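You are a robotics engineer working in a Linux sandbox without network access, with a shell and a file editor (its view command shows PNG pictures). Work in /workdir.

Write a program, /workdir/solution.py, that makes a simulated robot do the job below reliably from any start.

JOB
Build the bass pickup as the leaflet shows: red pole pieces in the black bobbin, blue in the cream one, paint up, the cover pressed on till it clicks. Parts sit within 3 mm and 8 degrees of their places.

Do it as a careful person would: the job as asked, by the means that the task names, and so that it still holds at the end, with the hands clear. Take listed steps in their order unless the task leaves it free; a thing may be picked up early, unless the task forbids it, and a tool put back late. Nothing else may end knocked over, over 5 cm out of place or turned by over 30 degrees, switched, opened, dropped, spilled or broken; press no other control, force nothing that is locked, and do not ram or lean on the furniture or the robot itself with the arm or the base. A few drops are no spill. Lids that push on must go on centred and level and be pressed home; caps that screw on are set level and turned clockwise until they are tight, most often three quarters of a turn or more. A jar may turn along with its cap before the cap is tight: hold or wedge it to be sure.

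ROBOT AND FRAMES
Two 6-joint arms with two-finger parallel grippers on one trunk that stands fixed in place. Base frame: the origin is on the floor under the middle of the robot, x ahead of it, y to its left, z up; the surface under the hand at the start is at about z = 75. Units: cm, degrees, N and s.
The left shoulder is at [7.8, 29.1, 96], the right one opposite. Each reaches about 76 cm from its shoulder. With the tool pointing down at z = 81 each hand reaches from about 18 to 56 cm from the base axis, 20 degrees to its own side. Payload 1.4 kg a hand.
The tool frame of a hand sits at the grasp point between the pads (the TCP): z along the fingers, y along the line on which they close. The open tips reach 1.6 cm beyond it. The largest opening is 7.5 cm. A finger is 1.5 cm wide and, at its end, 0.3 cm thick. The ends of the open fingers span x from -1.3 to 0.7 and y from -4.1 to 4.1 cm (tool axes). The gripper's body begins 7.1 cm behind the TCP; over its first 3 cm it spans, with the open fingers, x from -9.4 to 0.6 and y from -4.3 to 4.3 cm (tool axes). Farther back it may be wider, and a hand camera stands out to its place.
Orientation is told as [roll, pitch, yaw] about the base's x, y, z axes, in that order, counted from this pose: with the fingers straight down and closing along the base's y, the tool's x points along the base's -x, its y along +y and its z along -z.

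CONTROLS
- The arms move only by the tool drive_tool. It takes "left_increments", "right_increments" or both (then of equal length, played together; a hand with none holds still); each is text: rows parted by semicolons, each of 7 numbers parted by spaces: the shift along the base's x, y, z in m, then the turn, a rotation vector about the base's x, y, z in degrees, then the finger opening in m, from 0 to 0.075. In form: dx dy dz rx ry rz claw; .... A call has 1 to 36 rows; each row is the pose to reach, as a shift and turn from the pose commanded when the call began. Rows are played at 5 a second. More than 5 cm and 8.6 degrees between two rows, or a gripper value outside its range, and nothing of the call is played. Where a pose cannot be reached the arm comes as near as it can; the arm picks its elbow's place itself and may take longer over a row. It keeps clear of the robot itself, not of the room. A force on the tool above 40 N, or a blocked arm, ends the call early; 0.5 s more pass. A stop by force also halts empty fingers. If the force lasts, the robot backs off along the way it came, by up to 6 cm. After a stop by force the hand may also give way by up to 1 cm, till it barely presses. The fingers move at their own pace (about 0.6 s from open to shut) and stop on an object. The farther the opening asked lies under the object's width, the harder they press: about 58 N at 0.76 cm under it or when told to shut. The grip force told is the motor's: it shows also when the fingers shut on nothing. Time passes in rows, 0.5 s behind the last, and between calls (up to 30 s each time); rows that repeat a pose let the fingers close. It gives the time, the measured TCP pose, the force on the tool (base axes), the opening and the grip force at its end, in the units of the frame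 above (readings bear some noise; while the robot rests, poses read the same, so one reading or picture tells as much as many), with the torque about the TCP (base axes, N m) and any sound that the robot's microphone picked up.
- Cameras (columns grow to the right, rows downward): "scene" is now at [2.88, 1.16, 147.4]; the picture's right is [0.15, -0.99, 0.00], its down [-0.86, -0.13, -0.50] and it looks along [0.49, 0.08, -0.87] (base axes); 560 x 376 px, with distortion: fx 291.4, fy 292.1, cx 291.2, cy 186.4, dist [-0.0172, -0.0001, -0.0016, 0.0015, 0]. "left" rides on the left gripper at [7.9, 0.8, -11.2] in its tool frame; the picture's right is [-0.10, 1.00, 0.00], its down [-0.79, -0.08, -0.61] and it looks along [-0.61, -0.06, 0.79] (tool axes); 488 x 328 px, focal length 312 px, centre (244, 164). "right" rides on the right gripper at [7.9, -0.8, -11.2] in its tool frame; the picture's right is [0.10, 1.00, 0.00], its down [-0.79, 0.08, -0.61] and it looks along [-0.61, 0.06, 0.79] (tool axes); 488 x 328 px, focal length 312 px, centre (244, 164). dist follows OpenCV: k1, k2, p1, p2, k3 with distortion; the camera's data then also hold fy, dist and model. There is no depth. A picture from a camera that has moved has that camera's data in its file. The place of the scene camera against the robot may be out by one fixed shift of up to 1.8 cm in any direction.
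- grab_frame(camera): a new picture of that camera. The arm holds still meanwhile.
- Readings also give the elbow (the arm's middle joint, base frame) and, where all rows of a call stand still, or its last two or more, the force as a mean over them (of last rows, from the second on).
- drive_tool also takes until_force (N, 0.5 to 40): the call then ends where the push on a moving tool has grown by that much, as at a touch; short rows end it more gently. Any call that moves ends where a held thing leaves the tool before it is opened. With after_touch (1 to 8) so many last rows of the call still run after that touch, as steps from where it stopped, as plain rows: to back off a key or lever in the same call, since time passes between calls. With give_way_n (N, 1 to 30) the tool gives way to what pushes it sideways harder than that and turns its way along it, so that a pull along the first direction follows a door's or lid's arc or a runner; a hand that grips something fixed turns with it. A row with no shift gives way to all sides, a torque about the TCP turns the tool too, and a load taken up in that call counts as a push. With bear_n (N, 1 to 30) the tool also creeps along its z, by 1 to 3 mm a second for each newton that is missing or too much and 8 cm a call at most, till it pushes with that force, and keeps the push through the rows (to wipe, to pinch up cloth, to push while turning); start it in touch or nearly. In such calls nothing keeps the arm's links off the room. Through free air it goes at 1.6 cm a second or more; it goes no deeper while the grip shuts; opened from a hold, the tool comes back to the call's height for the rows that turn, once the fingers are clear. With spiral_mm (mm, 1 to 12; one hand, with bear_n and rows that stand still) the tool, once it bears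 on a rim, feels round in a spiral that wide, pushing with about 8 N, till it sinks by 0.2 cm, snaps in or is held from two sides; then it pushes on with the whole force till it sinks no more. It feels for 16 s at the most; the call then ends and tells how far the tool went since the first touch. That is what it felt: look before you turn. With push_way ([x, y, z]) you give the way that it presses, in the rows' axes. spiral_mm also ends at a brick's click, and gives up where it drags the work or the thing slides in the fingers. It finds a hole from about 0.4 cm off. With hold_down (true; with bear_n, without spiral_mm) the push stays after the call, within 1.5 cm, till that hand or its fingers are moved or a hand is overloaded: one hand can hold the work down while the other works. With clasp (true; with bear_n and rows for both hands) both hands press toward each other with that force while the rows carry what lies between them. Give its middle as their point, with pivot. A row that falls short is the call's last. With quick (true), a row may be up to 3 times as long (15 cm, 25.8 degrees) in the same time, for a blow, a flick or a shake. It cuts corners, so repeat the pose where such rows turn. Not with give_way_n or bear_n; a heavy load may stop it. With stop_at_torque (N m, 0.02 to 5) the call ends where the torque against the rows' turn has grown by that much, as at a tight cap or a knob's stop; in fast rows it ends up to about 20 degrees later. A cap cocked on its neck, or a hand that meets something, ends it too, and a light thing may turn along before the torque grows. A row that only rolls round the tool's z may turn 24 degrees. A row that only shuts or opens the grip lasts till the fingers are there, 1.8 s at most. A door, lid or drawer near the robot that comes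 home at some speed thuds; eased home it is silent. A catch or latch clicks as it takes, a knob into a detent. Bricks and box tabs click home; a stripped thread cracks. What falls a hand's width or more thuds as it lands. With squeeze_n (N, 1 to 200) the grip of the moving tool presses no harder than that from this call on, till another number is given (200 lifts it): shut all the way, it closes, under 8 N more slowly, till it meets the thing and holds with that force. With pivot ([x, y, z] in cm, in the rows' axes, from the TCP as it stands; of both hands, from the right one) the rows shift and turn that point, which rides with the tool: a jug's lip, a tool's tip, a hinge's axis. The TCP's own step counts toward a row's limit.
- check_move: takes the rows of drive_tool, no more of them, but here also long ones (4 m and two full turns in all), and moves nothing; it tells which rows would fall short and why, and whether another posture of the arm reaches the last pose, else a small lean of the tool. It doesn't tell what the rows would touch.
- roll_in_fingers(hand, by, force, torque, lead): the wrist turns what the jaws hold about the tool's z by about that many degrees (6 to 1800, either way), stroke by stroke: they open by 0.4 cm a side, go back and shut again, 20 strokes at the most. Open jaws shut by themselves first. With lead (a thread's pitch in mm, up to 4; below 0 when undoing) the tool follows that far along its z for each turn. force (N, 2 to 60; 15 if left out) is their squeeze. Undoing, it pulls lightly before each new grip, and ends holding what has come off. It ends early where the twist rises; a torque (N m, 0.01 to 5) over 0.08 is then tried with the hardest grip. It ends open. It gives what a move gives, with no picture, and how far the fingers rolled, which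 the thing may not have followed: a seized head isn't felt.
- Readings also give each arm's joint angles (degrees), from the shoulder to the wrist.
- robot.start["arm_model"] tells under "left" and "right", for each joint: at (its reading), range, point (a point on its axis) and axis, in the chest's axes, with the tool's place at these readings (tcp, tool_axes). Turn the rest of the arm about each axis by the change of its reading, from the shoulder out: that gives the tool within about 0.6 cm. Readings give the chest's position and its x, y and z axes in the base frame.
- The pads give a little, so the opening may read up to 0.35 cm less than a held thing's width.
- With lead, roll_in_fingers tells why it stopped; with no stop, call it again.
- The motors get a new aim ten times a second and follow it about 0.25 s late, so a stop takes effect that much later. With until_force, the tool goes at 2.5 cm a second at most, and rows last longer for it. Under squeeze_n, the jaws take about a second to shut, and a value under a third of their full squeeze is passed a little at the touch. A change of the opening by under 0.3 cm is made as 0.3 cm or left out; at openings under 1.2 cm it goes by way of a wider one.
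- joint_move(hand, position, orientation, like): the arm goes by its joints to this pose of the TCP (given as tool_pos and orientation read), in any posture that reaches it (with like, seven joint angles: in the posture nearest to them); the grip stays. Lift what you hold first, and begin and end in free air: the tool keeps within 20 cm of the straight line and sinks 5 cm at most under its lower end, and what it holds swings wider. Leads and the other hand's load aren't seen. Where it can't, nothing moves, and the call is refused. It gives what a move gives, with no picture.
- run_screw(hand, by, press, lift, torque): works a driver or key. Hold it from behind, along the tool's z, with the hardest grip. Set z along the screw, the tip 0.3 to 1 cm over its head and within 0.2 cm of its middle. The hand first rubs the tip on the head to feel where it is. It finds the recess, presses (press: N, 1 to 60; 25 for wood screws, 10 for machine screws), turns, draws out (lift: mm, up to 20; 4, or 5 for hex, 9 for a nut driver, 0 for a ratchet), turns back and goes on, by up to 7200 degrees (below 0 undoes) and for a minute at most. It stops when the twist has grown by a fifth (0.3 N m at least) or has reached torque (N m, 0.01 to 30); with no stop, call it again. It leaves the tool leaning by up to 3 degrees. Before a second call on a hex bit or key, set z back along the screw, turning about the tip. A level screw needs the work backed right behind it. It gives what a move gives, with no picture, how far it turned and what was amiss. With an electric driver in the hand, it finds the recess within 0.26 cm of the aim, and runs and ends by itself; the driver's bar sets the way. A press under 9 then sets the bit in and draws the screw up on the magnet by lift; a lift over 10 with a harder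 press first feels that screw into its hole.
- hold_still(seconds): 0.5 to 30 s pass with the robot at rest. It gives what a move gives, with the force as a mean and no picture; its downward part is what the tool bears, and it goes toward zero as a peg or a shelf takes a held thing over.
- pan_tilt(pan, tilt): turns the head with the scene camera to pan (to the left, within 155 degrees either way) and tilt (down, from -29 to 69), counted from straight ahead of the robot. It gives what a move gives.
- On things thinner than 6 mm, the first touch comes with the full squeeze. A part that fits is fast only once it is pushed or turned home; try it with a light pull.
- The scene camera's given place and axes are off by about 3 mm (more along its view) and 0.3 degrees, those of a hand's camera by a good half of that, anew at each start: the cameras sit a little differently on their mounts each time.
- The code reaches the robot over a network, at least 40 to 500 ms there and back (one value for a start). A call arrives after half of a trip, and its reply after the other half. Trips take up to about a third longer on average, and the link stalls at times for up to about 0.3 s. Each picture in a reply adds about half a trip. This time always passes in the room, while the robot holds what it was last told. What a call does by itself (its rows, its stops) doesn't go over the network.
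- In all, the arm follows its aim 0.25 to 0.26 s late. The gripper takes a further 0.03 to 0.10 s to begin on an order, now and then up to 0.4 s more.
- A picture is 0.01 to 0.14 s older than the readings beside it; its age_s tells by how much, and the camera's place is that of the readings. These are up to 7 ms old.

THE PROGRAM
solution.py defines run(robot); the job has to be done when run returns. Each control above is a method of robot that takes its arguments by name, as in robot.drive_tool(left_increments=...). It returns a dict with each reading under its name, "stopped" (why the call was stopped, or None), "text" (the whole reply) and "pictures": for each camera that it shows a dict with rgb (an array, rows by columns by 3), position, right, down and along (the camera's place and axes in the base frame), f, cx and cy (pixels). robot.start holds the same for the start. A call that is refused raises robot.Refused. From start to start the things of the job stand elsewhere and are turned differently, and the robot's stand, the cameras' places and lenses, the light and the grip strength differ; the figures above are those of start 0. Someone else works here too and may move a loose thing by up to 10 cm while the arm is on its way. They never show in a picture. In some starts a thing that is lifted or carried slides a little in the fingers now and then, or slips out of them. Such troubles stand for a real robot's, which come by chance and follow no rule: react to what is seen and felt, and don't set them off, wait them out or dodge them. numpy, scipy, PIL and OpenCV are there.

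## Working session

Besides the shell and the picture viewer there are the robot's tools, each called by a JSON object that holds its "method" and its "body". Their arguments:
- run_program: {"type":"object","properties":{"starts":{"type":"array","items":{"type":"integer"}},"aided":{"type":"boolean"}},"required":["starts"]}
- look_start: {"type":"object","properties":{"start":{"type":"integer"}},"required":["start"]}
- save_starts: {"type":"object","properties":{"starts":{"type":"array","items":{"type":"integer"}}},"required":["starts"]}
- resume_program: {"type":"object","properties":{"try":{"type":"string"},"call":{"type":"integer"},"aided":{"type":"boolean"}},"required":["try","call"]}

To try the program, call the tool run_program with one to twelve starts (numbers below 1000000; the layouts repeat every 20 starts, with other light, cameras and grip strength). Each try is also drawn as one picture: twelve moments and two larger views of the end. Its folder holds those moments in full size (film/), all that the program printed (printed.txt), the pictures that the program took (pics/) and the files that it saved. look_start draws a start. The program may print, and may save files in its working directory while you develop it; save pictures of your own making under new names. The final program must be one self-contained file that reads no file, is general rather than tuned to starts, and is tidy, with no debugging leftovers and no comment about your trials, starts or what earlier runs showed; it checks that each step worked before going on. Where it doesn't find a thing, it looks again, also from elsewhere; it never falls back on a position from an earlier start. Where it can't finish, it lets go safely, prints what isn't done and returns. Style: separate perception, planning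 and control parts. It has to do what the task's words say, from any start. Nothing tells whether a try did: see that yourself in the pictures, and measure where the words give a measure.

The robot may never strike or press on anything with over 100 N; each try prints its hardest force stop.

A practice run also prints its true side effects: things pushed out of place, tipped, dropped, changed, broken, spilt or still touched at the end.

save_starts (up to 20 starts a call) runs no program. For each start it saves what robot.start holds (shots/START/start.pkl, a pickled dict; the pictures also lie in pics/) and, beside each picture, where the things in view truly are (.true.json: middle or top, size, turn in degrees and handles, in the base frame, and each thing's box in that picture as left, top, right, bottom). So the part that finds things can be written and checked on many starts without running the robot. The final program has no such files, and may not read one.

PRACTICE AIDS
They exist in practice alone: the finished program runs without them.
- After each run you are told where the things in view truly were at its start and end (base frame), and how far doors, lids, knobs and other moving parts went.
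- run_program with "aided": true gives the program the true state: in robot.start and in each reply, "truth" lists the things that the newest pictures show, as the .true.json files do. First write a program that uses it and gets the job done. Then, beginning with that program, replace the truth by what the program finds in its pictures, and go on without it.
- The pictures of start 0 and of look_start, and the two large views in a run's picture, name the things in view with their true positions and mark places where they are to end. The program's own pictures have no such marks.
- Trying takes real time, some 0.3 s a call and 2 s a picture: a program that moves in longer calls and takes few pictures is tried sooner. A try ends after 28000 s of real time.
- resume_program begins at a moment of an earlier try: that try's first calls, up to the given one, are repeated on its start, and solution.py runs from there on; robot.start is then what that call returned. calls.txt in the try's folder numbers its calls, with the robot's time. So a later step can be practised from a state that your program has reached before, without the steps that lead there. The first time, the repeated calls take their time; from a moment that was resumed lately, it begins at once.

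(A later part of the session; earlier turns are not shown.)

```bash
cd /workdir && cat src/f_planning.py src/g_control.py src/h_skills.py
```

```text
# ======================================================================================
# Planning: what stands where, and which poses and ways are free
# ======================================================================================

class Solid:
    """A box, or an upright cylinder if `round`, with its middle at pose."""

    def __init__(self, pose, half, round=False):
        self.pose, self.half, self.round = pose, np.asarray(half, float), round

    @staticmethod
    def between(low, high):
        return Solid(Pose(None, np.add(low, high) / 2), np.subtract(high, low) / 2)

    def corners(self):
        return self.pose(box_corners(-self.half, self.half))

    def distance(self, points):
        local = np.abs((points - self.pose.p) @ self.pose.R)
        if self.round:
            out = np.stack([np.hypot(local[..., 0], local[..., 1]), local[..., 2]], -1) - self.half[1:]
        else:
            out = local - self.half
        return np.linalg.norm(np.maximum(out, 0), axis=-1) + np.minimum(out.max(-1), 0)


SIZES = {"pole": (POLE_RADIUS, POLE_RADIUS, POLE_LONG / 2),
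         "bobbin": (*BOBBIN_HALF, BOBBIN_HIGH / 2), "cover": (*COVER_HALF, COVER_HIGH / 2)}


class Part:
    """A loose part; its pose is that of its top face in the board's frame."""

    def __init__(self, kind, colour, pose):
        self.kind, self.colour, self.pose = kind, colour, pose
        self.half = np.array(SIZES[kind])
        self.fitted = False

    def __str__(self):
        return f"{self.colour} {self.kind}"

    @property
    def middle(self):
        return self.pose((0, 0, -self.half[2]))

    @property
    def tilt(self):
        return angle_between(self.pose.R[:, 2], EZ)

    def solid(self, pose=None):
        pose = self.pose if pose is None else pose
        return Solid(pose @ Pose(None, (0, 0, -self.half[2])), self.half, self.kind == "pole")

    def edges(self, seen):
        """Its edges for a camera in whose frame it is at `seen`."""
        if self.kind == "pole":
            return pole_edges(seen.inv.p)
        return BOBBIN_EDGES if self.kind == "bobbin" else COVER_EDGES


LEAFLET_FOOT, LEAFLET_LEAN = Pose(about(EY, 22.5), (12.4, -12.0, -BOARD_THICK)), (5.0, 25.5, 14.0)
SUPPORTS = [Solid.between((-200, -200, -50), (200, 200, -BOARD_THICK)),
            Solid.between((-BOARD_HALF[0], -BOARD_HALF[1], -5), (*BOARD_HALF, 0)),
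            Solid.between((-PLATE_HALF[0], -PLATE_HALF[1], -1), (*PLATE_HALF, PLATE_TOP))]
SUPPORTS += [Solid(Pose(None, (x, y, 0)), (*RACK_HALF, RACK_TOP)) for x, y in RACK_AT]
PINS = [Solid(Pose(None, (x, y, 0)), (0.2, 0.2, PIN_TOP), True) for x in (-PIN_X, PIN_X) for y in (-PIN_Y, PIN_Y)]
TAB_PINS = [Solid(Pose(None, (0, y, 0)), (TAB_HALF, TAB_HALF, 0.7)) for y in (-5.7, 5.7)]
BACKGROUND = [Solid(LEAFLET_FOOT @ Pose(None, (LEAFLET_LEAN[0], 0, LEAFLET_LEAN[2])), LEAFLET_LEAN),
              Solid.between((15.4, 13, -5), (60, 90, 5.5)), Solid.between((25, -90, -5), (60, 90, 22))]


def hand_points(opening):
    """Points on the hand's surface (tool frame), close together near the finger tips."""
    points = []
    for back in (0, 0.3, 0.6, 1.0, 1.5, 2.1, 2.8, 3.6, 4.4, 5.2, 6.2, 7.4, 8.7):
        near, far = 0.65, -0.45 - np.interp(back, (0, 5.1, 8.7), (0, 4.5, 8.9))
        thick = np.interp(back, (0, 2.7, 5.9, 7.0), (0.28, 0.76, 2.1, 2.7))
        for share in np.linspace(0, 1, 4 if back < 2 else 6):
            for y in (0, thick + (0.3 - thick) * share):
                points += [(near + (far - near) * share, s * (opening / 2 + y), TIP[2] - back) for s in (1, -1)]
    points += [(x, y, z) for x in (-9.4, -7, -4.5, -2, 0.8) for y in (-4.5, -2.2, 0, 2.2, 4.5) for z in (-7.1, -11, -16)]
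    points += [(x, y, -6.5) for x in (-1.5, 0.8) for y in (-6.5, 6.5)]
    lens = Pose(about(EY, -37.7), (7.9, 0, -11.2))
    return np.vstack([points, lens(box_corners((-2.4, -3.2, -2.6), (2.4, 3.2, 0.4)))])


class Scene:
    """The fixed things and the parts seen so far."""

    def __init__(self):
        self.parts = []

    def solids(self, but=()):
        return SUPPORTS + PINS + TAB_PINS + BACKGROUND + [p.solid() for p in self.parts if p not in but]

    def clearance(self, poses, opening, but=(), carried=None):
        """Least gap between the hand at these poses and anything else. Points far from the tips
        are less sure, so they count as nearer. `carried` are more points in the tool's frame."""
        points = hand_points(opening)
        doubt = 0.07 * np.maximum(np.linalg.norm(points[:, ::2] - TIP[::2], axis=1) - 1.2, 0)
        if carried is not None:
            points, doubt = np.vstack([points, carried]), np.r_[doubt, np.zeros(len(carried))]
        points = np.array([pose(points) for pose in poses])
        low, high = points.min((0, 1)) - 4, points.max((0, 1)) + 4
        gap = 4.0
        for solid in self.solids(but):
            corners = solid.corners()
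            if (corners.max(0) > low).all() and (corners.min(0) < high).all():
                gap = min(gap, (solid.distance(points) - doubt).min())
        return gap


def tip_at(point, axes):
    """The hand's pose that has the middle of its finger tips at a point."""
    return Pose(axes, point - axes @ TIP)


def comfort(hand, poses):
    """Least distance (degrees) of the joints from their limits at these poses; -1 if out of reach."""
    least, q = 90.0, None
    for pose in poses:
        q = hand.joints_for(pose, q)
        if q is None:
            return -1.0
        least = min(least, hand.chain.margin(q), np.degrees(q[2] - Chain.STRAIGHT_ELBOW) - 10)
    return least


def viewpoint(hand, point, distance, axes, row=70):
    """The hand's pose that shows a point in the picture's middle column, clear of the fingers."""
    in_camera = distance * unit([0, (row - 164) / 312, 1])
    return Pose(axes, point - axes @ hand.model.mount(in_camera))


def bearing(hand, point):
    """The yaw at which the arm reaches straight out to a point."""
    reach = np.asarray(point) - hand.calibration.board.inv(hand.chain.points[0])
    return np.degrees(np.arctan2(reach[1], reach[0]))


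# ======================================================================================
# Control: one hand
# ======================================================================================

class Trouble(Exception):
    """A step could not be done as planned."""


def blend(a, b, share):
    return a.nudged(a.twist_to(b) * share)


def eased(count):
    """Shares of a way, over `count` rows, that begin and end gently."""
    share = np.arange(1, count + 1) / count
    return (share + share * share * (3 - 2 * share)) / 2


class Hand:
    """An arm with its gripper and camera. Poses are true poses in the board's frame, apart from
    `command`, which is in the robot's own terms."""

    FULL_OPENING = 7.5

    def __init__(self, robot, side, calibration):
        self.robot, self.side, self.calibration = robot, side, calibration
        self.model = calibration.arms[side]
        self.chain = self.model.chain
        self.q = self.chain.q0
        self.opening = self.FULL_OPENING
        self.correction = np.zeros(6)
        self.read(robot.start)
        self.command = self.measured

    def read(self, reply):
        self.reply = reply
        axes = Rotation.from_euler("xyz", reply[f"{self.side}_orientation"], degrees=True)
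        self.measured = Pose(axes.as_matrix() @ TOOL_DOWN, reply[f"{self.side}_tool_pos"])
        self.width = reply[f"{self.side}_grip_width"]
        self.update_joints(self.measured)

    def update_joints(self, tool):
        q = self.chain.solve(tool, self.q)
        self.q = np.radians(self.reply[f"{self.side}_joint angles"])[Chain.MOVING] if q is None else q

    @property
    def pose(self):
        """Where the hand is, going by the readings and the last picture."""
        return (self.calibration.board.inv @ self.model.hand(self.q)).nudged(self.correction)

    def joints_for(self, goal, seed=None):
        return self.model.readings_for(self.calibration.board @ goal, seed)

    def command_for(self, goal):
        q = self.joints_for(goal, self.q)
        if q is None or self.chain.margin(q) < 0:
            raise Trouble(f"the {self.side} hand can't reach there")
        return self.chain.pose(q)

    def play(self, commands, opening=None, **options):
        """Plays commanded poses as rows; returns whether they ran to the end."""
        openings = np.broadcast_to(self.opening if opening is None else opening, len(commands))
        for first in range(0, len(commands), 36):
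            rows = []
            for command, width in zip(commands[first:first + 36], openings[first:]):
                twist = self.command.twist_to(command)
                rows.append(" ".join(f"{v:.6f}" for v in (*twist[:3] / 100, *np.degrees(twist[3:]), width / 100)))
            self.read(self.robot.drive_tool(**{f"{self.side}_increments": ";".join(rows)}, **options))
            self.command, self.opening = command, width
            if "commanded pose is now" in self.reply["text"]:
                self.command = self.measured
            if self.reply["stopped"]:
                return False
        return True

    def way(self, start, goal, step=1.0):
        """Commands along a straight line, about `step` cm (or 4 * step degrees) apart."""
        twist = start.twist_to(goal)
        count = max(np.linalg.norm(twist[:3]), np.degrees(np.linalg.norm(twist[3:])) / 3) / step
        return [blend(start, goal, share) for share in eased(max(1, int(np.ceil(count))))]

    def glide(self, command, step=1.0, opening=None, **options):
        return self.play(self.way(self.command, command, step) + [command], opening, **options)

    def sweep(self, q_goal, start=None):
        """Commands that take the joints evenly to q_goal."""
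        q_now = self.chain.solve(start or self.command, self.q)
        q_now = self.q if q_now is None else q_now
        probes = [self.chain.pose(q_now + (q_goal - q_now) * s) for s in np.linspace(0, 1, 11)]
        steps = np.array([a.twist_to(b) for a, b in zip(probes, probes[1:])])
        count = 10 * max(np.linalg.norm(steps[:, :3], axis=1).max() / 3.2,
                         np.degrees(np.linalg.norm(steps[:, 3:], axis=1).max()) / 6)
        return [self.chain.pose(q_now + (q_goal - q_now) * s) for s in eased(int(count) + 1)]

    def grip(self, opening, squeeze=200, rows=3):
        self.play([self.command] * rows, opening, squeeze_n=squeeze)

    def snap(self):
        """A new picture, with the fingers masked out."""
        picture = Picture(self.robot.grab_frame(camera=self.side)["pictures"][self.side])
        self.update_joints(picture.camera @ self.model.read_mount.inv)
        return picture.without(self.model.fingers(self.width))

    def look(self, hidden=()):
        """A new picture, placed by the board's edges in it."""
        picture = self.snap()
        fit = self.calibration.observe(self.side, picture.without(hidden), self.q)
        picture.camera = fit.camera
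        self.locate(picture.camera)
        return picture

    def locate(self, camera):
        self.correction = np.zeros(6)
        self.correction = self.pose.twist_to(camera @ self.model.camera_on_hand().inv)


# ======================================================================================
# Control: the workshop
# ======================================================================================

class Workshop:
    """Both hands and what they know of the table."""

    def __init__(self, robot):
        self.robot = robot
        self.calibration = Calibration(robot.start)
        self.hands = [Hand(robot, side, self.calibration) for side in SIDES]
        self.scene = Scene()
        self.board_found = False

    @staticmethod
    def outward(hand):
        return 1 if hand.side == "left" else -1

    def go_unchecked(self, hand, position, pitch=0.0):
        """Moves high above the table to a place given in the robot's own terms."""
        x, y, z = position
        q = hand.chain.solve(Pose(tool_axes(0, pitch), (x, y * self.outward(hand), z)))
        if q is not None and hand.chain.margin(q) > 1:
            hand.play(hand.sweep(q) + [hand.chain.pose(q)])

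    def park(self, hand):
        self.go_unchecked(hand, (22, 42, 100))

    def travel(self, hand, goal, opening=None, carried=None, but=()):
        """Takes the hand to a pose through free air, rising first as far as needed."""
        opening = hand.opening if opening is None else opening
        start = hand.pose
        for rise in (0, 2, 4, 7, 11, 16, 22):
            height = min(start.p[2], goal.p[2]) + rise
            ends = [pose.shifted(EZ * max(0, height - pose.p[2])) for pose in (start, goal)]
            joints = [hand.joints_for(pose) for pose in ends]
            if any(q is None or hand.chain.margin(q) < 0 for q in joints):
                continue
            board = self.calibration.board.inv
            between = [board @ hand.model.hand(joints[0] + (joints[1] - joints[0]) * s)
                       for s in np.linspace(0, 1, 21)]
            if self.scene.clearance(between, max(opening, hand.opening), but, carried) > 0.9:
                break
        else:
            raise Trouble(f"no free way for the {hand.side} hand")
        rows = hand.way(hand.command, hand.command_for(ends[0])) if ends[0].p[2] > start.p[2] + 0.1 else []
        widths = [hand.opening] * len(rows)
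        rows += hand.sweep(joints[1], rows[-1] if rows else hand.command)
        last = hand.command_for(goal)
        rows += hand.way(rows[-1], last, 1.5)
        hand.correction = np.zeros(6)
        if not hand.play(rows, widths + [opening] * (len(rows) - len(widths))):
            raise Trouble(f"the {hand.side} hand was stopped on its way: {hand.reply['stopped']}")

    def find_board(self, hand):
        """Looks for a rack from high up, and begins the arm's calibration on it."""
        places = [((x, y, 98), pitch) for y in (18, 11, 24) for x, pitch in ((28, 4), (21, 8), (35, 0))]
        if self.board_found:
            x, y, _ = self.calibration.board(RACK_AT[SIDES.index(hand.side)] + (0,))
            places.insert(0, ((x - 2, abs(y), 98), 0))
        pictures = [Picture(self.robot.start["pictures"][hand.side])]
        for position, pitch in places:
            self.go_unchecked(hand, position, pitch)
            pictures.append(Picture(self.robot.grab_frame(camera=hand.side)["pictures"][hand.side]))
            hand.update_joints(pictures[-1].camera @ hand.model.read_mount.inv)
            if len(pictures) == 2:
                hand.model.measure_mount(pictures, hand.width)
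            picture = pictures[-1].without(hand.model.fingers(hand.width))
            fits = [self.calibration.match(hand.side, picture, hand.q, guess)
                    for guess in self.calibration.guesses(hand.side, picture, hand.q)]
            fit = max(fits, key=lambda f: f.matched - 0.4 * f.shown, default=None)
            if fit and fit.share > 0.7 and fit.matched > 90:
                self.calibration.update(hand.side, fit.x, fit.information)
                self.board_found = True
                return
        raise Trouble(f"the {hand.side} camera doesn't find the work board")

    def view(self, hand, point, distance, yaw, pitch, row=70):
        """A picture of a point from about the given direction, or None if the hand can't go there."""
        turns = sorted(((y, p) for y in (0, 15, -15, 30, -30, 50, -50) for p in (0, -8, 8, -16, 16, -26)),
                       key=lambda t: abs(t[0]) / 2.5 + abs(t[1]))
        for more_yaw, more_pitch in turns:
            pose = viewpoint(hand, point, distance, tool_axes(yaw + more_yaw, pitch + more_pitch), row)
            if comfort(hand, [pose]) > 5 and self.scene.clearance([pose], hand.FULL_OPENING) > 2.5:
                self.travel(hand, pose, hand.FULL_OPENING)
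                return hand.look()
        return None

    def survey(self, hand):
        """Pictures of this hand's half of the table, from which the arm is calibrated as well."""
        side = self.outward(hand)
        shots = [((-9, 12), 31, 0, 8), ((-9, 27), 31, 0, 8), ((0, 27), 31, 0, 2), ((9, 25), 31, 0, -4),
                 ((9, 9), 31, -15, -4), ((0, 9), 31, -15, 2),
                 ((0, 2), 26, -85, 0), ((-2, 17), 27, -60, -12), ((-1, 20), 28, 65, 0)]
        pictures = [self.view(hand, np.array([x, y * side, 0]), distance, yaw * side, pitch)
                    for (x, y), distance, yaw, pitch in shots]
        return [picture for picture in pictures if picture]
```

```bash
cd /workdir && cat dev/build.sh dev/rec.py dev/e1.py dev/e2lib.py dev/e4.py dev/replay.py dev/core.py tmp/pics.py tmp/r1.py
```

```text
#!/bin/bash
# build.sh [extra files]: development build with recorder
cd /workdir; cat src/*.py dev/rec.py "$@" > solution.py; python3 -m py_compile solution.py
import pickle,time as _time,traceback as _tb
np.set_printoptions(suppress=True,linewidth=170,precision=2)
LOG=[];QUIET=[0];NOTES=[]
def _pack(r):
    r=dict(r);r['pictures']={c:dict(p,rgb=cv2.imencode('.png',np.ascontiguousarray(p['rgb']))[1]) for c,p in (r.get('pictures') or {}).items()};return r
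def _unpack(r):
    r=dict(r);r['pictures']={c:dict(p,rgb=cv2.imdecode(p['rgb'],1)) for c,p in r['pictures'].items()};return r
class Rec:
    def __init__(s,robot):
        s._r=robot;s.start=robot.start;s.Refused=robot.Refused;s.truth={};s.old=[]
        if globals().get('RESUME'):
            st,old,_=pickle.load(open(f'/workdir/runs/{RESUME[0]}/log.pkl','rb'));s.start=_unpack(st);s.old=old[:RESUME[1]]
        s._note(s.start);QUIET[0]=len(s.old)
    def _note(s,r):
        for t in r.get('truth') or []: s.truth[(t['name'],tuple(np.round(t['centre'])))]=t
    def __getattr__(s,n):
        f=getattr(s._r,n)
        def g(**k):
            if len(LOG)<len(s.old):
                m,kk,r=s.old[len(LOG)];LOG.append((m,kk,r))
                assert m==n,('diverged',len(LOG),m,n)
                for key in k:
                    if key.endswith('increments'):
                        a,b=[np.array(t.split(';')[-1].split(),float) for t in (k[key],kk[key])]
                        if np.abs(a-b)[:3].max()>2e-4: print('replay differs at',len(LOG),a-b)
                r=_unpack(r);s._note(r);return r
            try: r=f(**k)
            except s.Refused as e: LOG.append((n,k,('refused',str(e))));raise
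            LOG.append((n,k,_pack(r)));s._note(r);return r
        return g
def extra(r): return [l for l in r['text'].split('\n') if not l.startswith(('time','left_','right_','chest','left joints','right joints'))]
def _plain(o):
    if isinstance(o,Calibration): return dict(state=o.state.copy(),cov=o.covariance.copy(),mounts={k:a.mount.p.copy() for k,a in o.arms.items()})
    if isinstance(o,Scene): return [(p.kind,p.colour,p.pose.R.copy(),p.pose.p.copy(),p.fitted) for p in o.parts]
    if isinstance(o,Pose): return (o.R.copy(),o.p.copy())
    return o
def note(*a): NOTES.append((len(LOG),[_plain(o) for o in a]))
def say(*a):
    if len(LOG)>=QUIET[0]: print('[%d]'%len(LOG),*[np.round(x,2) if isinstance(x,(np.ndarray,float)) else x for x in a])
_run=globals().get('run')
def run(robot):
    R=Rec(robot)
    try: globals().get('experiment',_run)(R)
    except Exception: _tb.print_exc(file=__import__('sys').stdout)
    finally:
        with open('log.pkl','wb') as f: pickle.dump((_pack(R.start),LOG,NOTES),f)
def experiment(robot):
    W=Workshop(robot);C=W.calibration
    ob=C.observe
    def obs(side,p,q,guess=None):
        f=ob(side,p,q,guess);print('%d:%d/%d'%(len(LOG),f.matched,f.shown),end=' ');return f
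    C.observe=obs
    for h in W.hands: W.park(h)
    try:
      for h in W.hands:
        W.find_board(h);say('found',C.board.p,h.model.mount.p-CAMERA_AT[h.side])
        W.survey(h);W.park(h)
        say(C.state[24:])
    finally: note('truth',list(robot.truth.values()))
def truth_parts(W,robot):
    T=list(robot.truth.values());b=np.array([t['centre'] for t in T if t['name']=='pickup baseplate'][0]);b[2]=76
    for t in T:
        kind={'pole piece':'pole','wound bobbin':'bobbin','pickup cover':'cover'}.get(t['name'])
        if not kind: continue
        top=np.array(t['centre'])-b;top[2]=t['foot_top_z'][1]-76
        W.scene.parts.append(Part(kind,'?',Pose(about(EZ,t['yaw']+90 if kind!='pole' else 0),top)))
def refit(part,picture,sig):
    base=part.pose;inv=picture.camera.inv
    f=track_edges((picture,part.edges(inv@base),lambda x:inv@base.nudged(x)),np.diag(np.array(sig,float)**-2))
    part.pose=base.nudged(f.x);return f
WIG=np.radians([1.2,0,0,0,1.5,1.5])
def approach(h,cmd,lift=2.0,step=.5,wig=1.,hold=1,**kw):
    up=cmd.shifted(EZ*lift);q=h.chain.solve(up,h.q)
    rows=h.way(h.command,h.command.shifted(EZ*max(0,up.p[2]-h.command.p[2])),1.)
    rows+=[h.chain.pose(q+WIG*wig)]*2+[up]*2+h.way(up,cmd,step)+[cmd]*hold
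    return h.play(rows,**kw)
def corr(h,cmd,actual,goal):
    t=actual.twist_to(goal);B=h.calibration.board.R
    return cmd.nudged(np.r_[B@t[:3],B@t[3:]]),t
def tw(t): return np.r_[t[:3]*10,np.degrees(t[3:])]
def choose(W,part,grips,targets,opening):
    best=None
    for h in W.hands:
        for g,cost in grips:
            pk=part.pose@g;c=comfort(h,[pk,pk.shifted(EZ*3.5)])
            if c<5 or W.scene.clearance([pk,pk.shifted(EZ)],opening,[part])<.12: continue
            for t in targets:
                pl=t@g;c2=comfort(h,[pl,pl.shifted(EZ*3.5)])
                if c2<5: continue
                s=cost+max(0,25-c)+max(0,25-c2)*2
                if (best is None or s<best[0]) and W.scene.clearance([pl.shifted(EZ*1.3)],opening,[part])>.12: best=(s,h,g,t)
    return best
def pick(W,h,part,g,opening,squeeze):
    W.travel(h,(part.pose@g).shifted(EZ*3.5),opening)
    S=[.3,.3,.01,1e-3,1e-3,.04 if part.kind!='pole' else 1e-3]
    p=h.look();f=refit(part,p,S);say('hover',f.matched,f.shown,f.x)
    cmd,t=corr(h,h.command,h.pose,part.pose@g);cmd=cmd.shifted(-.15*EZ)
    for it in range(4):
        approach(h,cmd);p=h.look();f=refit(part,p,S)
        cmd,t=corr(h,cmd,h.pose,part.pose@g);say(' pick err',tw(t),f.matched,f.shown)
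        if np.abs(t[:3]).max()<.1: break
    h.grip(0,squeeze,rows=6);say('width',h.width,h.reply[h.side+'_finger_force'],extra(h.reply))
    p=h.look();f=refit(part,p,[.2,.2,.01,.04,.04,S[5]]);seen=p.camera.inv@part.pose;say('held',f.matched,f.shown,tw(g.inv.twist_to(h.pose.inv@part.pose)))
    h.glide(h.command.shifted(EZ*3),.7)
    return seen
def inhand(h,part,seen,p,sig=(.1,.1,.05,.04,.04,.04)):
    f=track_edges((p,part.edges(seen),lambda x:seen.nudged(x)),np.diag(np.array(sig)**-2.));return seen.nudged(f.x),f
def peck_rows(h,c,lift=2.0):
    up=c.shifted(EZ*1.6);q=h.chain.solve(up,h.q)
    rows=h.way(h.command,h.command.shifted(EZ*max(0,up.p[2]+.3-h.command.p[2])),1.)
    return rows+[h.chain.pose(q+WIG)]*2+[up]*2+[c.shifted(EZ*z) for z in (1.1,.7,.4,.2,0,0)]
def place_bobbin(W,part,k):
    grips=[(tip_at(np.array([0,0,-.8+.55*abs(np.sin(np.radians(pi)))]),tool_axes(yaw,pi)),abs(pi)*.3) for yaw in (90,-90) for pi in (0,-10,-20,10)]
    T=[Pose(about(EZ,a),(1.2-2.4*k,0,1.5)) for a in (0,180)]
    s,h,g,t=choose(W,part,grips,T,3.6);say(h.side,s,part.pose.p)
    for o in W.hands:
        if o is not h: W.park(o)
    seen=pick(W,h,part,g,3.6,20)
    p=h.snap();seen,f=inhand(h,part,seen,p)
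    H=lambda:(h.model.camera_on_hand()@seen)
    W.travel(h,t.shifted(EZ*3.0)@H().inv,but=[part])
    def st(tag):
        nonlocal seen
        r=h.reply;p=h.look([part.solid(seen).corners()]);seen,f=inhand(h,part,seen,p,(.03,.03,.03,.02,.02,.02));e=tw(t.twist_to(p.camera@seen))
        say(tag,e,'lag',tw(h.command.twist_to(h.measured))[:3]);return e
    e=st('above');c=h.command.nudged(np.r_[-e[:3]/10+[0,0,1.7],-np.radians(e[3:])])
    h.play(peck_rows(h,c));e=st('trial');c=c.nudged(np.r_[-e[:3]/10+[0,0,1.3],-np.radians(e[3:])])
    for it in range(14):
        h.play(peck_rows(h,c));e=st('touch')
        h.play([c.shifted(-EZ*z) for z in (.2,.4,.4)]);e2=st('   push')
        if e2[2]<12.5: break
        c=c.nudged(np.r_[-e[:2]/10,0,-np.radians(e[3:])]*.8)
    h.glide(h.command.shifted(-EZ*(e2[2]/10-(.9 if k else 0.1))),.3);st('down')
    h.grip(2.9);h.glide(h.command.shifted(EZ*3));p=h.look();part.pose=t;f=refit(part,p,[.1,.1,.3,.05,.05,.02]);say('final',tw(f.x),f.matched,f.shown)
def bobbins(robot):
    W=Workshop(robot);C=W.calibration
    for h in W.hands: W.park(h)
    for h in W.hands: W.find_board(h);W.survey(h);W.park(h)
    truth_parts(W,robot)
    B=[p for p in W.scene.parts if p.kind=='bobbin']
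    for k,part in enumerate(B): place_bobbin(W,part,k)
    return W,B
def pole_grips():
    return [(tip_at(np.array([0,0,-.9+.55*abs(np.sin(np.radians(pi)))]),tool_axes(yaw,pi)),abs(pi)*.3) for yaw in range(0,360,20) for pi in (0,-10,-20)]
def place_pole(W,part,bob,y,tries=12,hold=False,tilt=0):
    part.pose=Pose(None,part.pose.p)
    t0=bob.pose((0,y*np.sign(bob.pose.R[1,1]),.9))
    best=None
    for h in W.hands:
      for pi in (0,-10,-20):
        G=lambda yaw:tip_at(np.array([0,0,-.9+.55*abs(np.sin(np.radians(pi)))]),tool_axes(yaw,pi))
        def bestyaw(p,op):
            o=[]
            for dy in range(-80,81,20):
                yaw=bearing(h,p)+dy;pk=Pose(None,p)@G(yaw);c=comfort(h,[pk,pk.shifted(EZ*3.5)])
                if c>5 and W.scene.clearance([pk,pk.shifted(EZ)],op,[part])>.12: o.append((max(0,25-c)+abs(dy)*.1,yaw))
            return min(o) if o else (1e3,0)
        a,b=bestyaw(part.pose.p,2.0),bestyaw(t0+EZ*.5,1.3);s=a[0]+b[0]-pi*.3
        if best is None or s<best[0]: best=(s,h,G(a[1]),b[1]-a[1],pi)
    s,h,g,dyaw,pi=best;say(h.side,s,pi,part.pose.p)
    for o in W.hands:
        if o is not h and np.linalg.norm(o.command.p-[22,42*W.outward(o),100])>1: o.glide(o.command.shifted(EZ*5),2);W.park(o)
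    seen=pick(W,h,part,g,2.0,15)
    H=lambda:(h.model.camera_on_hand()@seen)
    t=Pose(about(EZ,dyaw),t0)
    W.travel(h,t.shifted(EZ*2.7)@H().inv,but=[part])
    def st(tag):
        nonlocal seen
        others=[o.solid().corners() for o in W.scene.parts if o.fitted]
        own=part.solid(seen).corners()
        p=h.look([own]);pm=p.without([own]+[p.camera.inv(c) for c in others],1)
        base=bob.pose;f2=refit(bob,pm,[.05,.05,.03,.005,.005,.01]);hole=bob.pose((0,y*np.sign(bob.pose.R[1,1]),0));bob.pose=base
        seen,f=inhand(h,part,seen,p,(.02,.02,.02,.02,.02,.02));P=p.camera@seen;foot=P((0,0,-2.1));d=foot-hole
        ray=p.on_level(p.project(foot),hole[2])-hole
        e=np.r_[d*10,np.degrees(turn_of(turn_onto(EZ,P.R[:,2])))]
        say(tag,e[:5],'ray',ray[:2]*10,f.matched,f.shown,f2.matched,f2.shown,'lag %.1f'%tw(h.command.twist_to(h.measured))[2]);return e,h.pose.inv(foot)
    def fix(c,e,foot,z,gain=1):
        R=turn(-np.radians(e[3:])*gain);pv=c(foot)
        return Pose(R@c.R,pv+R@(c.p-pv)+np.r_[-e[:2]/10*gain,0 if z is None else z-e[2]/10])
    e,foot=st('above');c=fix(h.command,e,foot,.2)
    h.play(peck_rows(h,c));e,foot=st('trial');c=fix(c,e,foot,-.2)
    n=0
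    for it in range(tries):
        h.play(peck_rows(h,c));e,foot=st('touch')
        h.play([c.shifted(-EZ*z) for z in (.2,.4,.4)]);e2,_=st('   push')
        n+=e2[2]<-2.5
        if e2[2]<-2.5 and not hold: break
        c=fix(c,e,foot,None,.7)
    say('successes',n,'of',it+1)
    if e2[2]<-2.5:
        h.glide(h.command.shifted(-EZ*.4),.3);st('down');h.grip(1.5);h.glide(h.command.shifted(EZ*3));p=h.look();part.pose=t;part.fitted=True
def experiment(robot):
    W,B=bobbins(robot)
    P=[p for p in W.scene.parts if p.kind=='pole']
    place_pole(W,P[0],B[0],.95,hold=True,tries=14)
RESUME=('013_start10',92)
# offline replay of a run's own solution.py (or current build) with hooks
import sys,glob,pickle,re,numpy as np,cv2
sys.path.insert(0,'/workdir/dev')
from core import draw,tile
def replay(run,stop=None,hook=None,code=None,quiet=False):
    d=sorted(glob.glob(f'/workdir/runs/{run}*'))[0];run=d.split('/')[-1]
    n=len(pickle.load(open(d+'/log.pkl','rb'))[1]);stop=stop or n
    src=open(code or d+'/solution.py').read();G={'__name__':'sol'}
    open('/workdir/tmp/_replay.py','w').write(src);exec(compile(src,'/workdir/tmp/_replay.py','exec'),G);G['RESUME']=(run,stop)
    class End(BaseException): pass
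    class Dummy:
        start=None
        class Refused(Exception): pass
        def __getattr__(s,n):
            def g(**k): raise End()
            return g
    if hook: hook(G)
    R=G['Rec'](Dummy())
    if not quiet: G['QUIET'][0]=0
    try: G.get('experiment',G['_run'])(R)
    except End: pass
    return G
import glob,pickle,sys,time
import numpy as np,cv2
_src=''.join(open(f).read() for f in sorted(glob.glob('/workdir/src/*.py')))
open('/workdir/tmp/_all.py','w').write(_src)
exec(compile(_src,'/workdir/tmp/_all.py','exec'))
np.set_printoptions(suppress=True,linewidth=170,precision=3)
def load(run,start=''): return pickle.load(open(sorted(glob.glob(f'/workdir/runs/{run}*{start}/log.pkl'))[0],'rb'))
def draw(pic,sets,z=3,gam=1.):
    im=(255*(np.clip(pic.rgb[:,:,::-1],0,255)/255)**gam).astype(np.uint8)
    im=cv2.resize(im,None,fx=z,fy=z,interpolation=cv2.INTER_CUBIC)
    for pts,col in sets:
        for u in pts: cv2.circle(im,tuple(np.round(np.clip((u+.5)*z-.5,-1e4,1e4)).astype(int)),1 if z>1.5 else 0,col,-1)
    return im[::-1,::-1].copy()
def tile(ims,cols,out='/workdir/tmp/a.png'):
    h=max(i.shape[0] for i in ims);w=max(i.shape[1] for i in ims)
    ims=[cv2.copyMakeBorder(i,0,h-i.shape[0],0,w-i.shape[1],0) for i in ims]
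    while len(ims)%cols: ims.append(np.zeros_like(ims[0]))
    cv2.imwrite(out,np.vstack([np.hstack(ims[k:k+cols]) for k in range(0,len(ims),cols)]))
def _unpack(r):
    if isinstance(r,tuple): return r
    r=dict(r);r['pictures']={c:dict(p,rgb=cv2.imdecode(p['rgb'],1)) for c,p in r['pictures'].items()};return r
def rload(run,start=''):
    st,LOG,NOTES=pickle.load(open(sorted(glob.glob(f'/workdir/runs/{run}*{start}/log.pkl'))[0],'rb'));return _unpack(st),LOG,NOTES
class End(Exception): pass
class Replay:
    class Refused(Exception): pass
    def __init__(s,run,start='',stop=None): s.start,s.LOG,s.NOTES=rload(run,start);s.i=0;s.stop=stop or len(s.LOG)
    def __getattr__(s,n):
        def g(**k):
            if s.i>=s.stop: raise End()
            m,kk,r=s.LOG[s.i];s.i+=1
            if m!=n: raise End(f'diverged at {s.i}: {n} vs {m}')
            if isinstance(r,tuple): raise s.Refused(r[1])
            return _unpack(r)
        return g
import sys; sys.path.insert(0,'/workdir/dev')
from core import *
# pics.py run cols zoom w h gamma idx...   (call numbers; a-b ranges), crop around the tips
run=sys.argv[1];cols=int(sys.argv[2]);z=float(sys.argv[3]);w,h=int(sys.argv[4]),int(sys.argv[5]);gam=float(sys.argv[6])
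st,LOG,N=rload(run);ims=[]
for a in sys.argv[7:]:
    r=[int(x) for x in a.split('-')]
    for i in range(r[0],min(r[-1],len(LOG))+1):
        if LOG[i-1][0]!='grab_frame': continue
        im=cv2.imdecode(list(LOG[i-1][2]['pictures'].values())[0]['rgb'],1)[::-1,::-1,::-1].copy()
        if w<488: im=cv2.getRectSubPix(im,(w,h),(243.5,min(215,327.5-h/2)))
        im=cv2.resize((255*(im/255.)**gam).astype(np.uint8),None,fx=z,fy=z,interpolation=cv2.INTER_CUBIC if z>1 else cv2.INTER_AREA)
        cv2.putText(im,str(i),(3,14),0,0.5,(0,255,255),1);ims.append(im)
tile(ims,cols);print(len(ims))
import sys; sys.path.insert(0,'dev')
from replay import *
ims=[];L={}
def hook(G):
    old=G['inhand'];rf=G['refit']
    def refit(part,p,s):
        f=rf(part,p,s);L['b']=(p,part.edges(p.camera.inv@part.pose),p.camera.inv@part.pose);return f
    G['refit']=refit
    def ih(h,part,seen,p,*a):
        s,f=old(h,part,seen,p,*a)
        if len(G['LOG']) in (103,107,109,111,135,159):
            u,n,ok=p.layout(part.edges(s),s);pm,E,sb=L['b'];u2,n2,ok2=pm.layout(E,sb)
            im=draw(p,[(u[ok],(0,255,0)),(u2[ok2],(255,0,255))],z=5,gam=.6);ims.append(im[800:1400,920:1520])
        return s,f
    G['inhand']=ih
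replay('014',hook=hook,quiet=True);tile(ims,3)
```

View /workdir/start0/pics/000_scene.png

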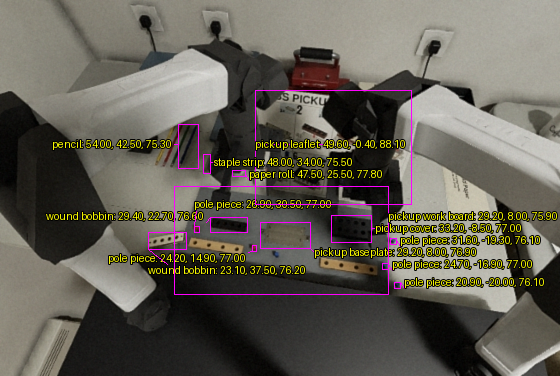

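```bash
cd /workdir && dev/build.sh dev/e1.py
```

```text
(no output)
```

{"method": "run_program", "body": {"starts": [0,1,2,3,4,5], "aided": true}}

```text
start 0: the program ran to its end; ended at 78 s after 46 calls; force stops 0; side effects: none; picture: runs/015_start0/film.png
truly, at the start (base frame, cm): wound bobbin middle [29.4, 22.7, 76.6], turned -90.0 degrees; pole piece middle [26.9, 30.5, 77.0], turned 100.0 degrees; pole piece middle [41.4, 26.6, 76.1], turned -142.0 degrees; pole piece middle [24.2, 14.9, 77.0], turned -175.0 degrees; wound bobbin middle [23.1, 37.5, 76.2], turned 108.0 degrees; pole piece middle [31.6, -19.3, 76.1], turned -46.0 degrees; pole piece middle [23.4, 9.0, 77.0], turned 75.0 degrees; pole piece middle [20.9, -20.0, 76.1], turned 56.0 degrees; pole piece middle [24.7, -16.9, 77.0], turned -112.0 degrees; pickup cover middle [33.2, -8.5, 77.0], turned -90.0 degrees; pickup baseplate middle [29.2, 8.0, 76.9], turned -90.0 degrees; pickup work board middle [29.2, 8.0, 75.9], turned -90.0 degrees; pickup leaflet middle [49.6, -0.4, 88.1], turned -92.0 degrees; paper roll middle [47.5, 25.5, 77.8], turned 180.0 degrees; staple strip middle [48.0, 34.0, 75.5], turned -90.0 degrees; pencil middle [54.0, 42.5, 75.3], turned -90.0 degrees
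truly, at the end (base frame, cm): wound bobbin middle [29.4, 22.7, 76.6], turned -90.0 degrees; pole piece middle [18.2, 36.6, 76.1], turned -18.0 degrees; pole piece middle [26.9, 30.5, 77.0], turned 100.0 degrees; pole piece middle [41.4, 26.6, 76.1], turned -142.0 degrees; pole piece middle [24.2, 14.9, 77.0], turned -175.0 degrees; wound bobbin middle [23.1, 37.5, 76.2], turned 108.0 degrees; pole piece middle [31.6, -19.3, 76.1], turned -46.0 degrees; pole piece middle [20.9, -20.0, 76.1], turned 56.0 degrees; pole piece middle [24.7, -16.9, 77.0], turned -112.0 degrees; pickup cover middle [33.2, -8.5, 77.0], turned -90.0 degrees; staple strip middle [48.0, 34.0, 75.5], turned -90.0 degrees; paper roll middle [47.5, 25.5, 77.8], turned 180.0 degrees; letter middle [51.8, -40.0, 75.2], turned -178.0 degrees; letter middle [51.8, -40.0, 75.1], turned -180.0 degrees; wad of receipts middle [33.0, -72.0, 75.4], turned -76.0 degrees; pencil middle [54.0, 42.5, 75.3], turned -90.0 degrees
truly, parts that move: adding machine plus key slides from 0 (shut) to 3 (open) mm: -0 at the start, -0 to -0 on the way, -0 at the end
[6] found [28.82  7.58 76.01] [ 0.04  0.07 -0.12]
8:285/319 10:211/220 12:145/149 14:40/42 16:143/157 18:257/271 20:223/247 22:259/297 24:82/101 [25] [29.09  7.81 75.99 -0.01]
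[27] found [29.06  7.77 75.95] [ 0.36 -0.08  0.17]
29:295/343 31:226/249 33:140/157 35:36/43 37:132/157 39:219/277 41:225/263 43:267/309 45:89/103 [46] [29.12  7.76 76.02 -0.  ]

start 1: the program ran to its end; ended at 64 s after 44 calls; force stops 0; side effects: none; picture: runs/015_start1/film.png
truly, at the start (base frame, cm): wound bobbin middle [44.4, 26.4, 76.3], turned -98.0 degrees; pole piece middle [51.2, 26.3, 76.1], turned -39.0 degrees; pole piece middle [53.8, 21.5, 77.0], turned 98.0 degrees; pole piece middle [40.3, 17.2, 77.0], turned 171.0 degrees; pole piece middle [59.1, 2.5, 77.0], turned 28.0 degrees; wound bobbin middle [50.0, 14.5, 76.6], turned -90.0 degrees; pole piece middle [38.8, -9.5, 77.0], turned -16.0 degrees; pole piece middle [37.6, -3.8, 75.5], turned 87.0 degrees; pole piece middle [43.5, -31.9, 76.1], turned 131.0 degrees; pole piece middle [60.8, -11.5, 75.5], turned 88.0 degrees; pickup cover middle [53.2, -18.5, 77.0], turned -90.0 degrees; pickup baseplate middle [49.2, -2.0, 76.9], turned -90.0 degrees; pickup work board middle [49.2, -2.0, 75.9], turned -90.0 degrees; pickup leaflet middle [70.0, -11.0, 88.1], turned -90.0 degrees
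truly, at the end (base frame, cm): wound bobbin middle [44.4, 26.4, 76.3], turned -98.0 degrees; pole piece middle [51.2, 26.3, 76.1], turned -39.0 degrees; pole piece middle [53.8, 21.5, 77.0], turned 98.0 degrees; pole piece middle [40.3, 17.2, 77.0], turned 171.0 degrees; pole piece middle [59.1, 2.5, 77.0], turned 28.0 degrees; wound bobbin middle [50.0, 14.5, 76.6], turned -90.0 degrees; pole piece middle [38.8, -9.5, 77.0], turned -16.0 degrees; pole piece middle [37.6, -3.8, 75.5], turned 87.0 degrees; pole piece middle [43.5, -31.9, 76.1], turned 131.0 degrees; pole piece middle [60.8, -11.5, 75.5], turned 88.0 degrees; pickup cover middle [53.2, -18.5, 77.0], turned -90.0 degrees
truly, parts that move: adding machine plus key slides from 0 (shut) to 3 (open) mm: -0 at the start, -0 to -0 on the way, -0 at the end; adding machine seven key slides from 0 (shut) to 3 (open) mm: -0 at the start, -0 to -0 on the way, -0 at the end
[4] found [50.   -1.93 76.1 ] [-0.09 -0.04  0.19]
6:393/438 8:285/294 10:182/197 12:32/33 14:193/206 16:265/281 18:325/337 20:268/310 22:82/102 [23] [49.71 -2.06 76.11 -0.01]
[25] found [49.39 -2.48 76.1 ] [-0.35  0.14  0.25]
27:271/281 29:223/241 31:197/213 33:29/33 35:156/166 37:247/274 39:247/279 41:271/304 43:101/101 [44] [49.31 -2.71 75.92 -0.02]

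start 2: the program ran to its end; ended at 60 s after 44 calls; force stops 0; side effects: none; picture: runs/015_start2/film.png
truly, at the start (base frame, cm): wound bobbin middle [51.0, 26.4, 76.3], turned -109.0 degrees; pole piece middle [33.9, 35.4, 76.1], turned -56.0 degrees; pole piece middle [29.9, 28.2, 77.0], turned 33.0 degrees; pole piece middle [27.8, 30.6, 76.1], turned 81.0 degrees; pole piece middle [46.0, 13.1, 77.0], turned -21.0 degrees; wound bobbin middle [39.7, 33.0, 76.6], turned -101.0 degrees; pole piece middle [49.3, -15.6, 77.0], turned 41.0 degrees; pole piece middle [36.6, -16.2, 77.0], turned 101.0 degrees; pole piece middle [27.6, -11.4, 75.5], turned 82.0 degrees; pole piece middle [33.8, -20.9, 76.1], turned 81.0 degrees; pickup cover middle [43.2, -8.5, 77.0], turned -90.0 degrees; pickup baseplate middle [39.2, 8.0, 76.9], turned -90.0 degrees; pickup work board middle [39.2, 8.0, 75.9], turned -90.0 degrees; paper roll middle [57.5, 25.5, 77.8], turned 180.0 degrees; staple strip middle [58.0, 34.0, 75.5], turned -90.0 degrees; pickup leaflet middle [60.4, -1.3, 88.1], turned -91.0 degrees
truly, at the end (base frame, cm): wound bobbin middle [51.0, 26.4, 76.3], turned -109.0 degrees; pole piece middle [33.9, 35.4, 76.1], turned -56.0 degrees; pole piece middle [29.9, 28.2, 77.0], turned 33.0 degrees; pole piece middle [27.8, 30.6, 76.1], turned 81.0 degrees; pole piece middle [46.0, 13.1, 77.0], turned -21.0 degrees; wound bobbin middle [39.7, 33.0, 76.6], turned -101.0 degrees; pole piece middle [49.3, -15.6, 77.0], turned 41.0 degrees; pole piece middle [36.6, -16.2, 77.0], turned 101.0 degrees; pole piece middle [27.6, -11.4, 75.5], turned 82.0 degrees; pole piece middle [33.8, -20.9, 76.1], turned 81.0 degrees; pickup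 cover middle [43.2, -8.5, 77.0], turned -90.0 degrees; staple strip middle [58.0, 34.0, 75.5], turned -90.0 degrees; wad of receipts middle [43.0, -72.0, 75.4], turned -76.0 degrees; tax form middle [33.5, -77.0, 75.6], its own corners [[17.1, -71.0, 73.5], [23.6, -91.6, 75.1], [50.1, -83.0, 75.8], [43.4, -62.4, 75.8]], 100% lying open
truly, parts that move: adding machine plus key slides from 0 (shut) to 3 (open) mm: -0 at the start, -0 to -0 on the way, -0 at the end
[4] found [39.87  8.05 76.03] [0.05 0.16 0.08]
6:264/327 8:217/244 10:142/148 12:31/38 14:144/158 16:243/274 18:244/260 20:268/314 22:74/103 [23] [39.69  8.15 75.92 -0.  ]
[25] found [39.32  7.56 75.88] [ 0.12 -0.1  -0.22]
27:289/323 29:191/241 31:145/157 33:35/38 35:151/177 37:241/260 39:254/269 41:277/307 43:98/105 [44] [39.28  7.17 75.85 -0.02]

start 3: the program ran to its end; ended at 67 s after 46 calls; force stops 0; side effects: none; picture: runs/015_start3/film.png
truly, at the start (base frame, cm): wound bobbin middle [48.7, 33.7, 76.6], turned -19.0 degrees; pole piece middle [35.7, 30.0, 77.0], turned 113.0 degrees; pole piece middle [49.8, 28.0, 77.0], turned -144.0 degrees; pole piece middle [36.9, 34.9, 76.1], turned -121.0 degrees; pole piece middle [55.8, 20.0, 75.5], turned 94.0 degrees; wound bobbin middle [45.0, 24.5, 76.6], turned -90.0 degrees; pole piece middle [34.3, 8.6, 77.0], turned 162.0 degrees; pole piece middle [38.3, -22.7, 76.1], turned -14.0 degrees; pole piece middle [32.4, -21.2, 76.1], turned -100.0 degrees; pole piece middle [48.3, -20.1, 76.1], turned -175.0 degrees; pickup cover middle [48.2, -8.5, 77.0], turned -90.0 degrees; pickup baseplate middle [44.2, 8.0, 76.9], turned -90.0 degrees; pickup work board middle [44.2, 8.0, 75.9], turned -90.0 degrees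; paper roll middle [62.5, 25.5, 77.8], turned 180.0 degrees; staple strip middle [63.0, 34.0, 75.5], turned -90.0 degrees; pickup leaflet middle [64.5, -1.9, 88.1], turned -89.0 degrees
truly, at the end (base frame, cm): wound bobbin middle [48.7, 33.7, 76.6], turned -19.0 degrees; pole piece middle [35.7, 30.0, 77.0], turned 113.0 degrees; pole piece middle [49.8, 28.0, 77.0], turned -144.0 degrees; pole piece middle [36.9, 34.9, 76.1], turned -121.0 degrees; pole piece middle [55.8, 20.0, 75.5], turned 94.0 degrees; wound bobbin middle [45.0, 24.5, 76.6], turned -90.0 degrees; pole piece middle [34.3, 8.6, 77.0], turned 162.0 degrees; pole piece middle [38.3, -22.7, 76.1], turned -14.0 degrees; pole piece middle [32.4, -21.2, 76.1], turned -100.0 degrees; pole piece middle [48.3, -20.1, 76.1], turned -175.0 degrees; pickup cover middle [48.2, -8.5, 77.0], turned -90.0 degrees
truly, parts that move: adding machine nine key slides from 0 (shut) to 3 (open) mm: -0 at the start, -0 to -0 on the way, -0 at the end; adding machine seven key slides from 0 (shut) to 3 (open) mm: -0 at the start, -0 to -0 on the way, -0 at the end
[6] found [43.72  5.76 75.93] [-0.07 -0.17  0.12]
8:314/340 10:108/229 12:99/152 14:32/32 16:184/194 18:246/276 20:245/256 22:274/310 24:86/104 [25] [43.51  7.05 75.94  0.02]
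[27] found [44.04  7.88 75.99] [ 0.02 -0.05 -0.26]
29:267/286 31:187/237 33:146/157 35:46/54 37:148/170 39:265/281 41:301/335 43:269/300 45:100/101 [46] [43.83  7.99 76.29  0.02]

start 4: the program ran to its end; ended at 68 s after 44 calls; force stops 0; side effects: none; picture: runs/015_start4/film.png
truly, at the start (base frame, cm): wound bobbin middle [46.3, 14.5, 76.6], turned 171.0 degrees; pole piece middle [42.5, 21.5, 76.1], turned 79.0 degrees; pole piece middle [31.3, 7.9, 77.0], turned 125.0 degrees; pole piece middle [29.2, 17.1, 77.0], turned 166.0 degrees; pole piece middle [47.6, -3.4, 77.0], turned -46.0 degrees; wound bobbin middle [34.1, 22.0, 76.2], turned -93.0 degrees; pole piece middle [27.7, -12.0, 76.1], turned 135.0 degrees; pole piece middle [34.6, -32.8, 77.0], turned 120.0 degrees; pole piece middle [45.7, -6.6, 77.0], turned 176.0 degrees; pole piece middle [37.3, -31.0, 77.0], turned 95.0 degrees; pickup cover middle [43.2, -23.5, 77.0], turned -90.0 degrees; pickup baseplate middle [39.2, -7.0, 76.9], turned -90.0 degrees; pickup work board middle [39.2, -7.0, 75.9], turned -90.0 degrees; pickup leaflet middle [59.8, -18.7, 88.1], turned -89.0 degrees; label cassette middle [62.0, 42.0, 77.4], turned -90.0 degrees; parcel middle [59.2, 62.0, 78.5], turned -90.0 degrees
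truly, at the end (base frame, cm): wound bobbin middle [46.3, 14.5, 76.6], turned 171.0 degrees; pole piece middle [42.5, 21.5, 76.1], turned 79.0 degrees; pole piece middle [31.3, 7.9, 77.0], turned 125.0 degrees; pole piece middle [29.2, 17.1, 77.0], turned 166.0 degrees; pole piece middle [47.6, -3.4, 77.0], turned -46.0 degrees; wound bobbin middle [34.1, 22.0, 76.2], turned -93.0 degrees; pole piece middle [27.7, -12.0, 76.1], turned 135.0 degrees; pole piece middle [34.6, -32.8, 77.0], turned 120.0 degrees; pole piece middle [45.7, -6.6, 77.0], turned 176.0 degrees; pickup cover middle [43.2, -23.5, 77.0], turned -90.0 degrees
truly, parts that move: adding machine total key slides from 0 (shut) to 3 (open) mm: -0 at the start, -0 to -0 on the way, -0 at the end; adding machine zero key slides from 0 (shut) to 3 (open) mm: -0 at the start, -0 to -0 on the way, -0 at the end
[4] found [39.44 -6.66 75.95] [-0.45  0.01  0.55]
6:259/319 8:191/236 10:141/155 12:44/60 14:168/190 16:238/263 18:239/260 20:255/309 22:75/101 [23] [38.06 -6.86 75.9  -0.  ]
[25] found [38.84 -6.29 75.9 ] [ 0.28 -0.08 -0.32]
27:299/322 29:225/246 31:143/150 33:32/32 35:132/155 37:231/271 39:213/249 41:271/299 43:101/102 [44] [38.94 -6.32 75.81  0.02]

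start 5: the program ran to its end; ended at 66 s after 44 calls; force stops 0; side effects: none; picture: runs/015_start5/film.png
truly, at the start (base frame, cm): wound bobbin middle [50.4, 19.5, 76.6], turned -90.0 degrees; pole piece middle [41.9, 28.2, 77.0], turned 6.0 degrees; pole piece middle [41.4, 23.4, 77.0], turned -54.0 degrees; pole piece middle [57.2, 26.1, 76.1], turned 81.0 degrees; pole piece middle [34.7, 11.4, 77.0], turned -18.0 degrees; wound bobbin middle [34.1, 22.2, 76.6], turned -89.0 degrees; pole piece middle [32.8, -13.4, 76.1], turned -107.0 degrees; pole piece middle [50.9, 2.3, 77.0], turned 94.0 degrees; pole piece middle [37.4, -24.0, 76.1], turned 58.0 degrees; pickup cover middle [48.2, -13.5, 77.0], turned -90.0 degrees; pickup baseplate middle [44.2, 3.0, 76.9], turned -90.0 degrees; pickup work board middle [44.2, 3.0, 75.9], turned -90.0 degrees; pickup leaflet middle [65.0, -7.3, 88.1], turned -91.0 degrees
truly, at the end (base frame, cm): wound bobbin middle [50.4, 19.5, 76.6], turned -90.0 degrees; pole piece middle [41.9, 28.2, 77.0], turned 6.0 degrees; pole piece middle [41.4, 23.4, 77.0], turned -54.0 degrees; pole piece middle [57.2, 26.1, 76.1], turned 81.0 degrees; pole piece middle [34.7, 11.4, 77.0], turned -18.0 degrees; wound bobbin middle [34.1, 22.2, 76.6], turned -89.0 degrees; pole piece middle [32.8, -13.4, 76.1], turned -107.0 degrees; pole piece middle [50.9, 2.3, 77.0], turned 94.0 degrees; pole piece middle [37.4, -24.0, 76.1], turned 58.0 degrees; pole piece middle [49.9, -20.6, 77.0], turned -30.0 degrees; pickup cover middle [48.2, -13.5, 77.0], turned -90.0 degrees
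truly, parts that move: adding machine nine key slides from 0 (shut) to 3 (open) mm: -0 at the start, -0 to -0 on the way, -0 at the end; adding machine seven key slides from 0 (shut) to 3 (open) mm: -0 at the start, -0 to -0 on the way, -0 at the end; adding machine eight key slides from 0 (shut) to 3 (open) mm: -0 at the start, -0 to -0 on the way, -0 at the end
[4] found [45.82  4.09 76.04] [-0.01  0.15  0.07]
6:303/327 8:232/238 10:150/152 12:35/36 14:181/188 16:264/280 18:245/256 20:282/315 22:78/102 [23] [44.9   3.56 75.91  0.01]
[25] found [44.67  3.21 75.92] [ 0.3  -0.04 -0.26]
27:315/335 29:230/247 31:151/157 33:35/43 35:182/190 37:262/278 39:251/277 41:283/306 43:98/101 [44] [44.63  2.99 75.83 -0.  ]
```

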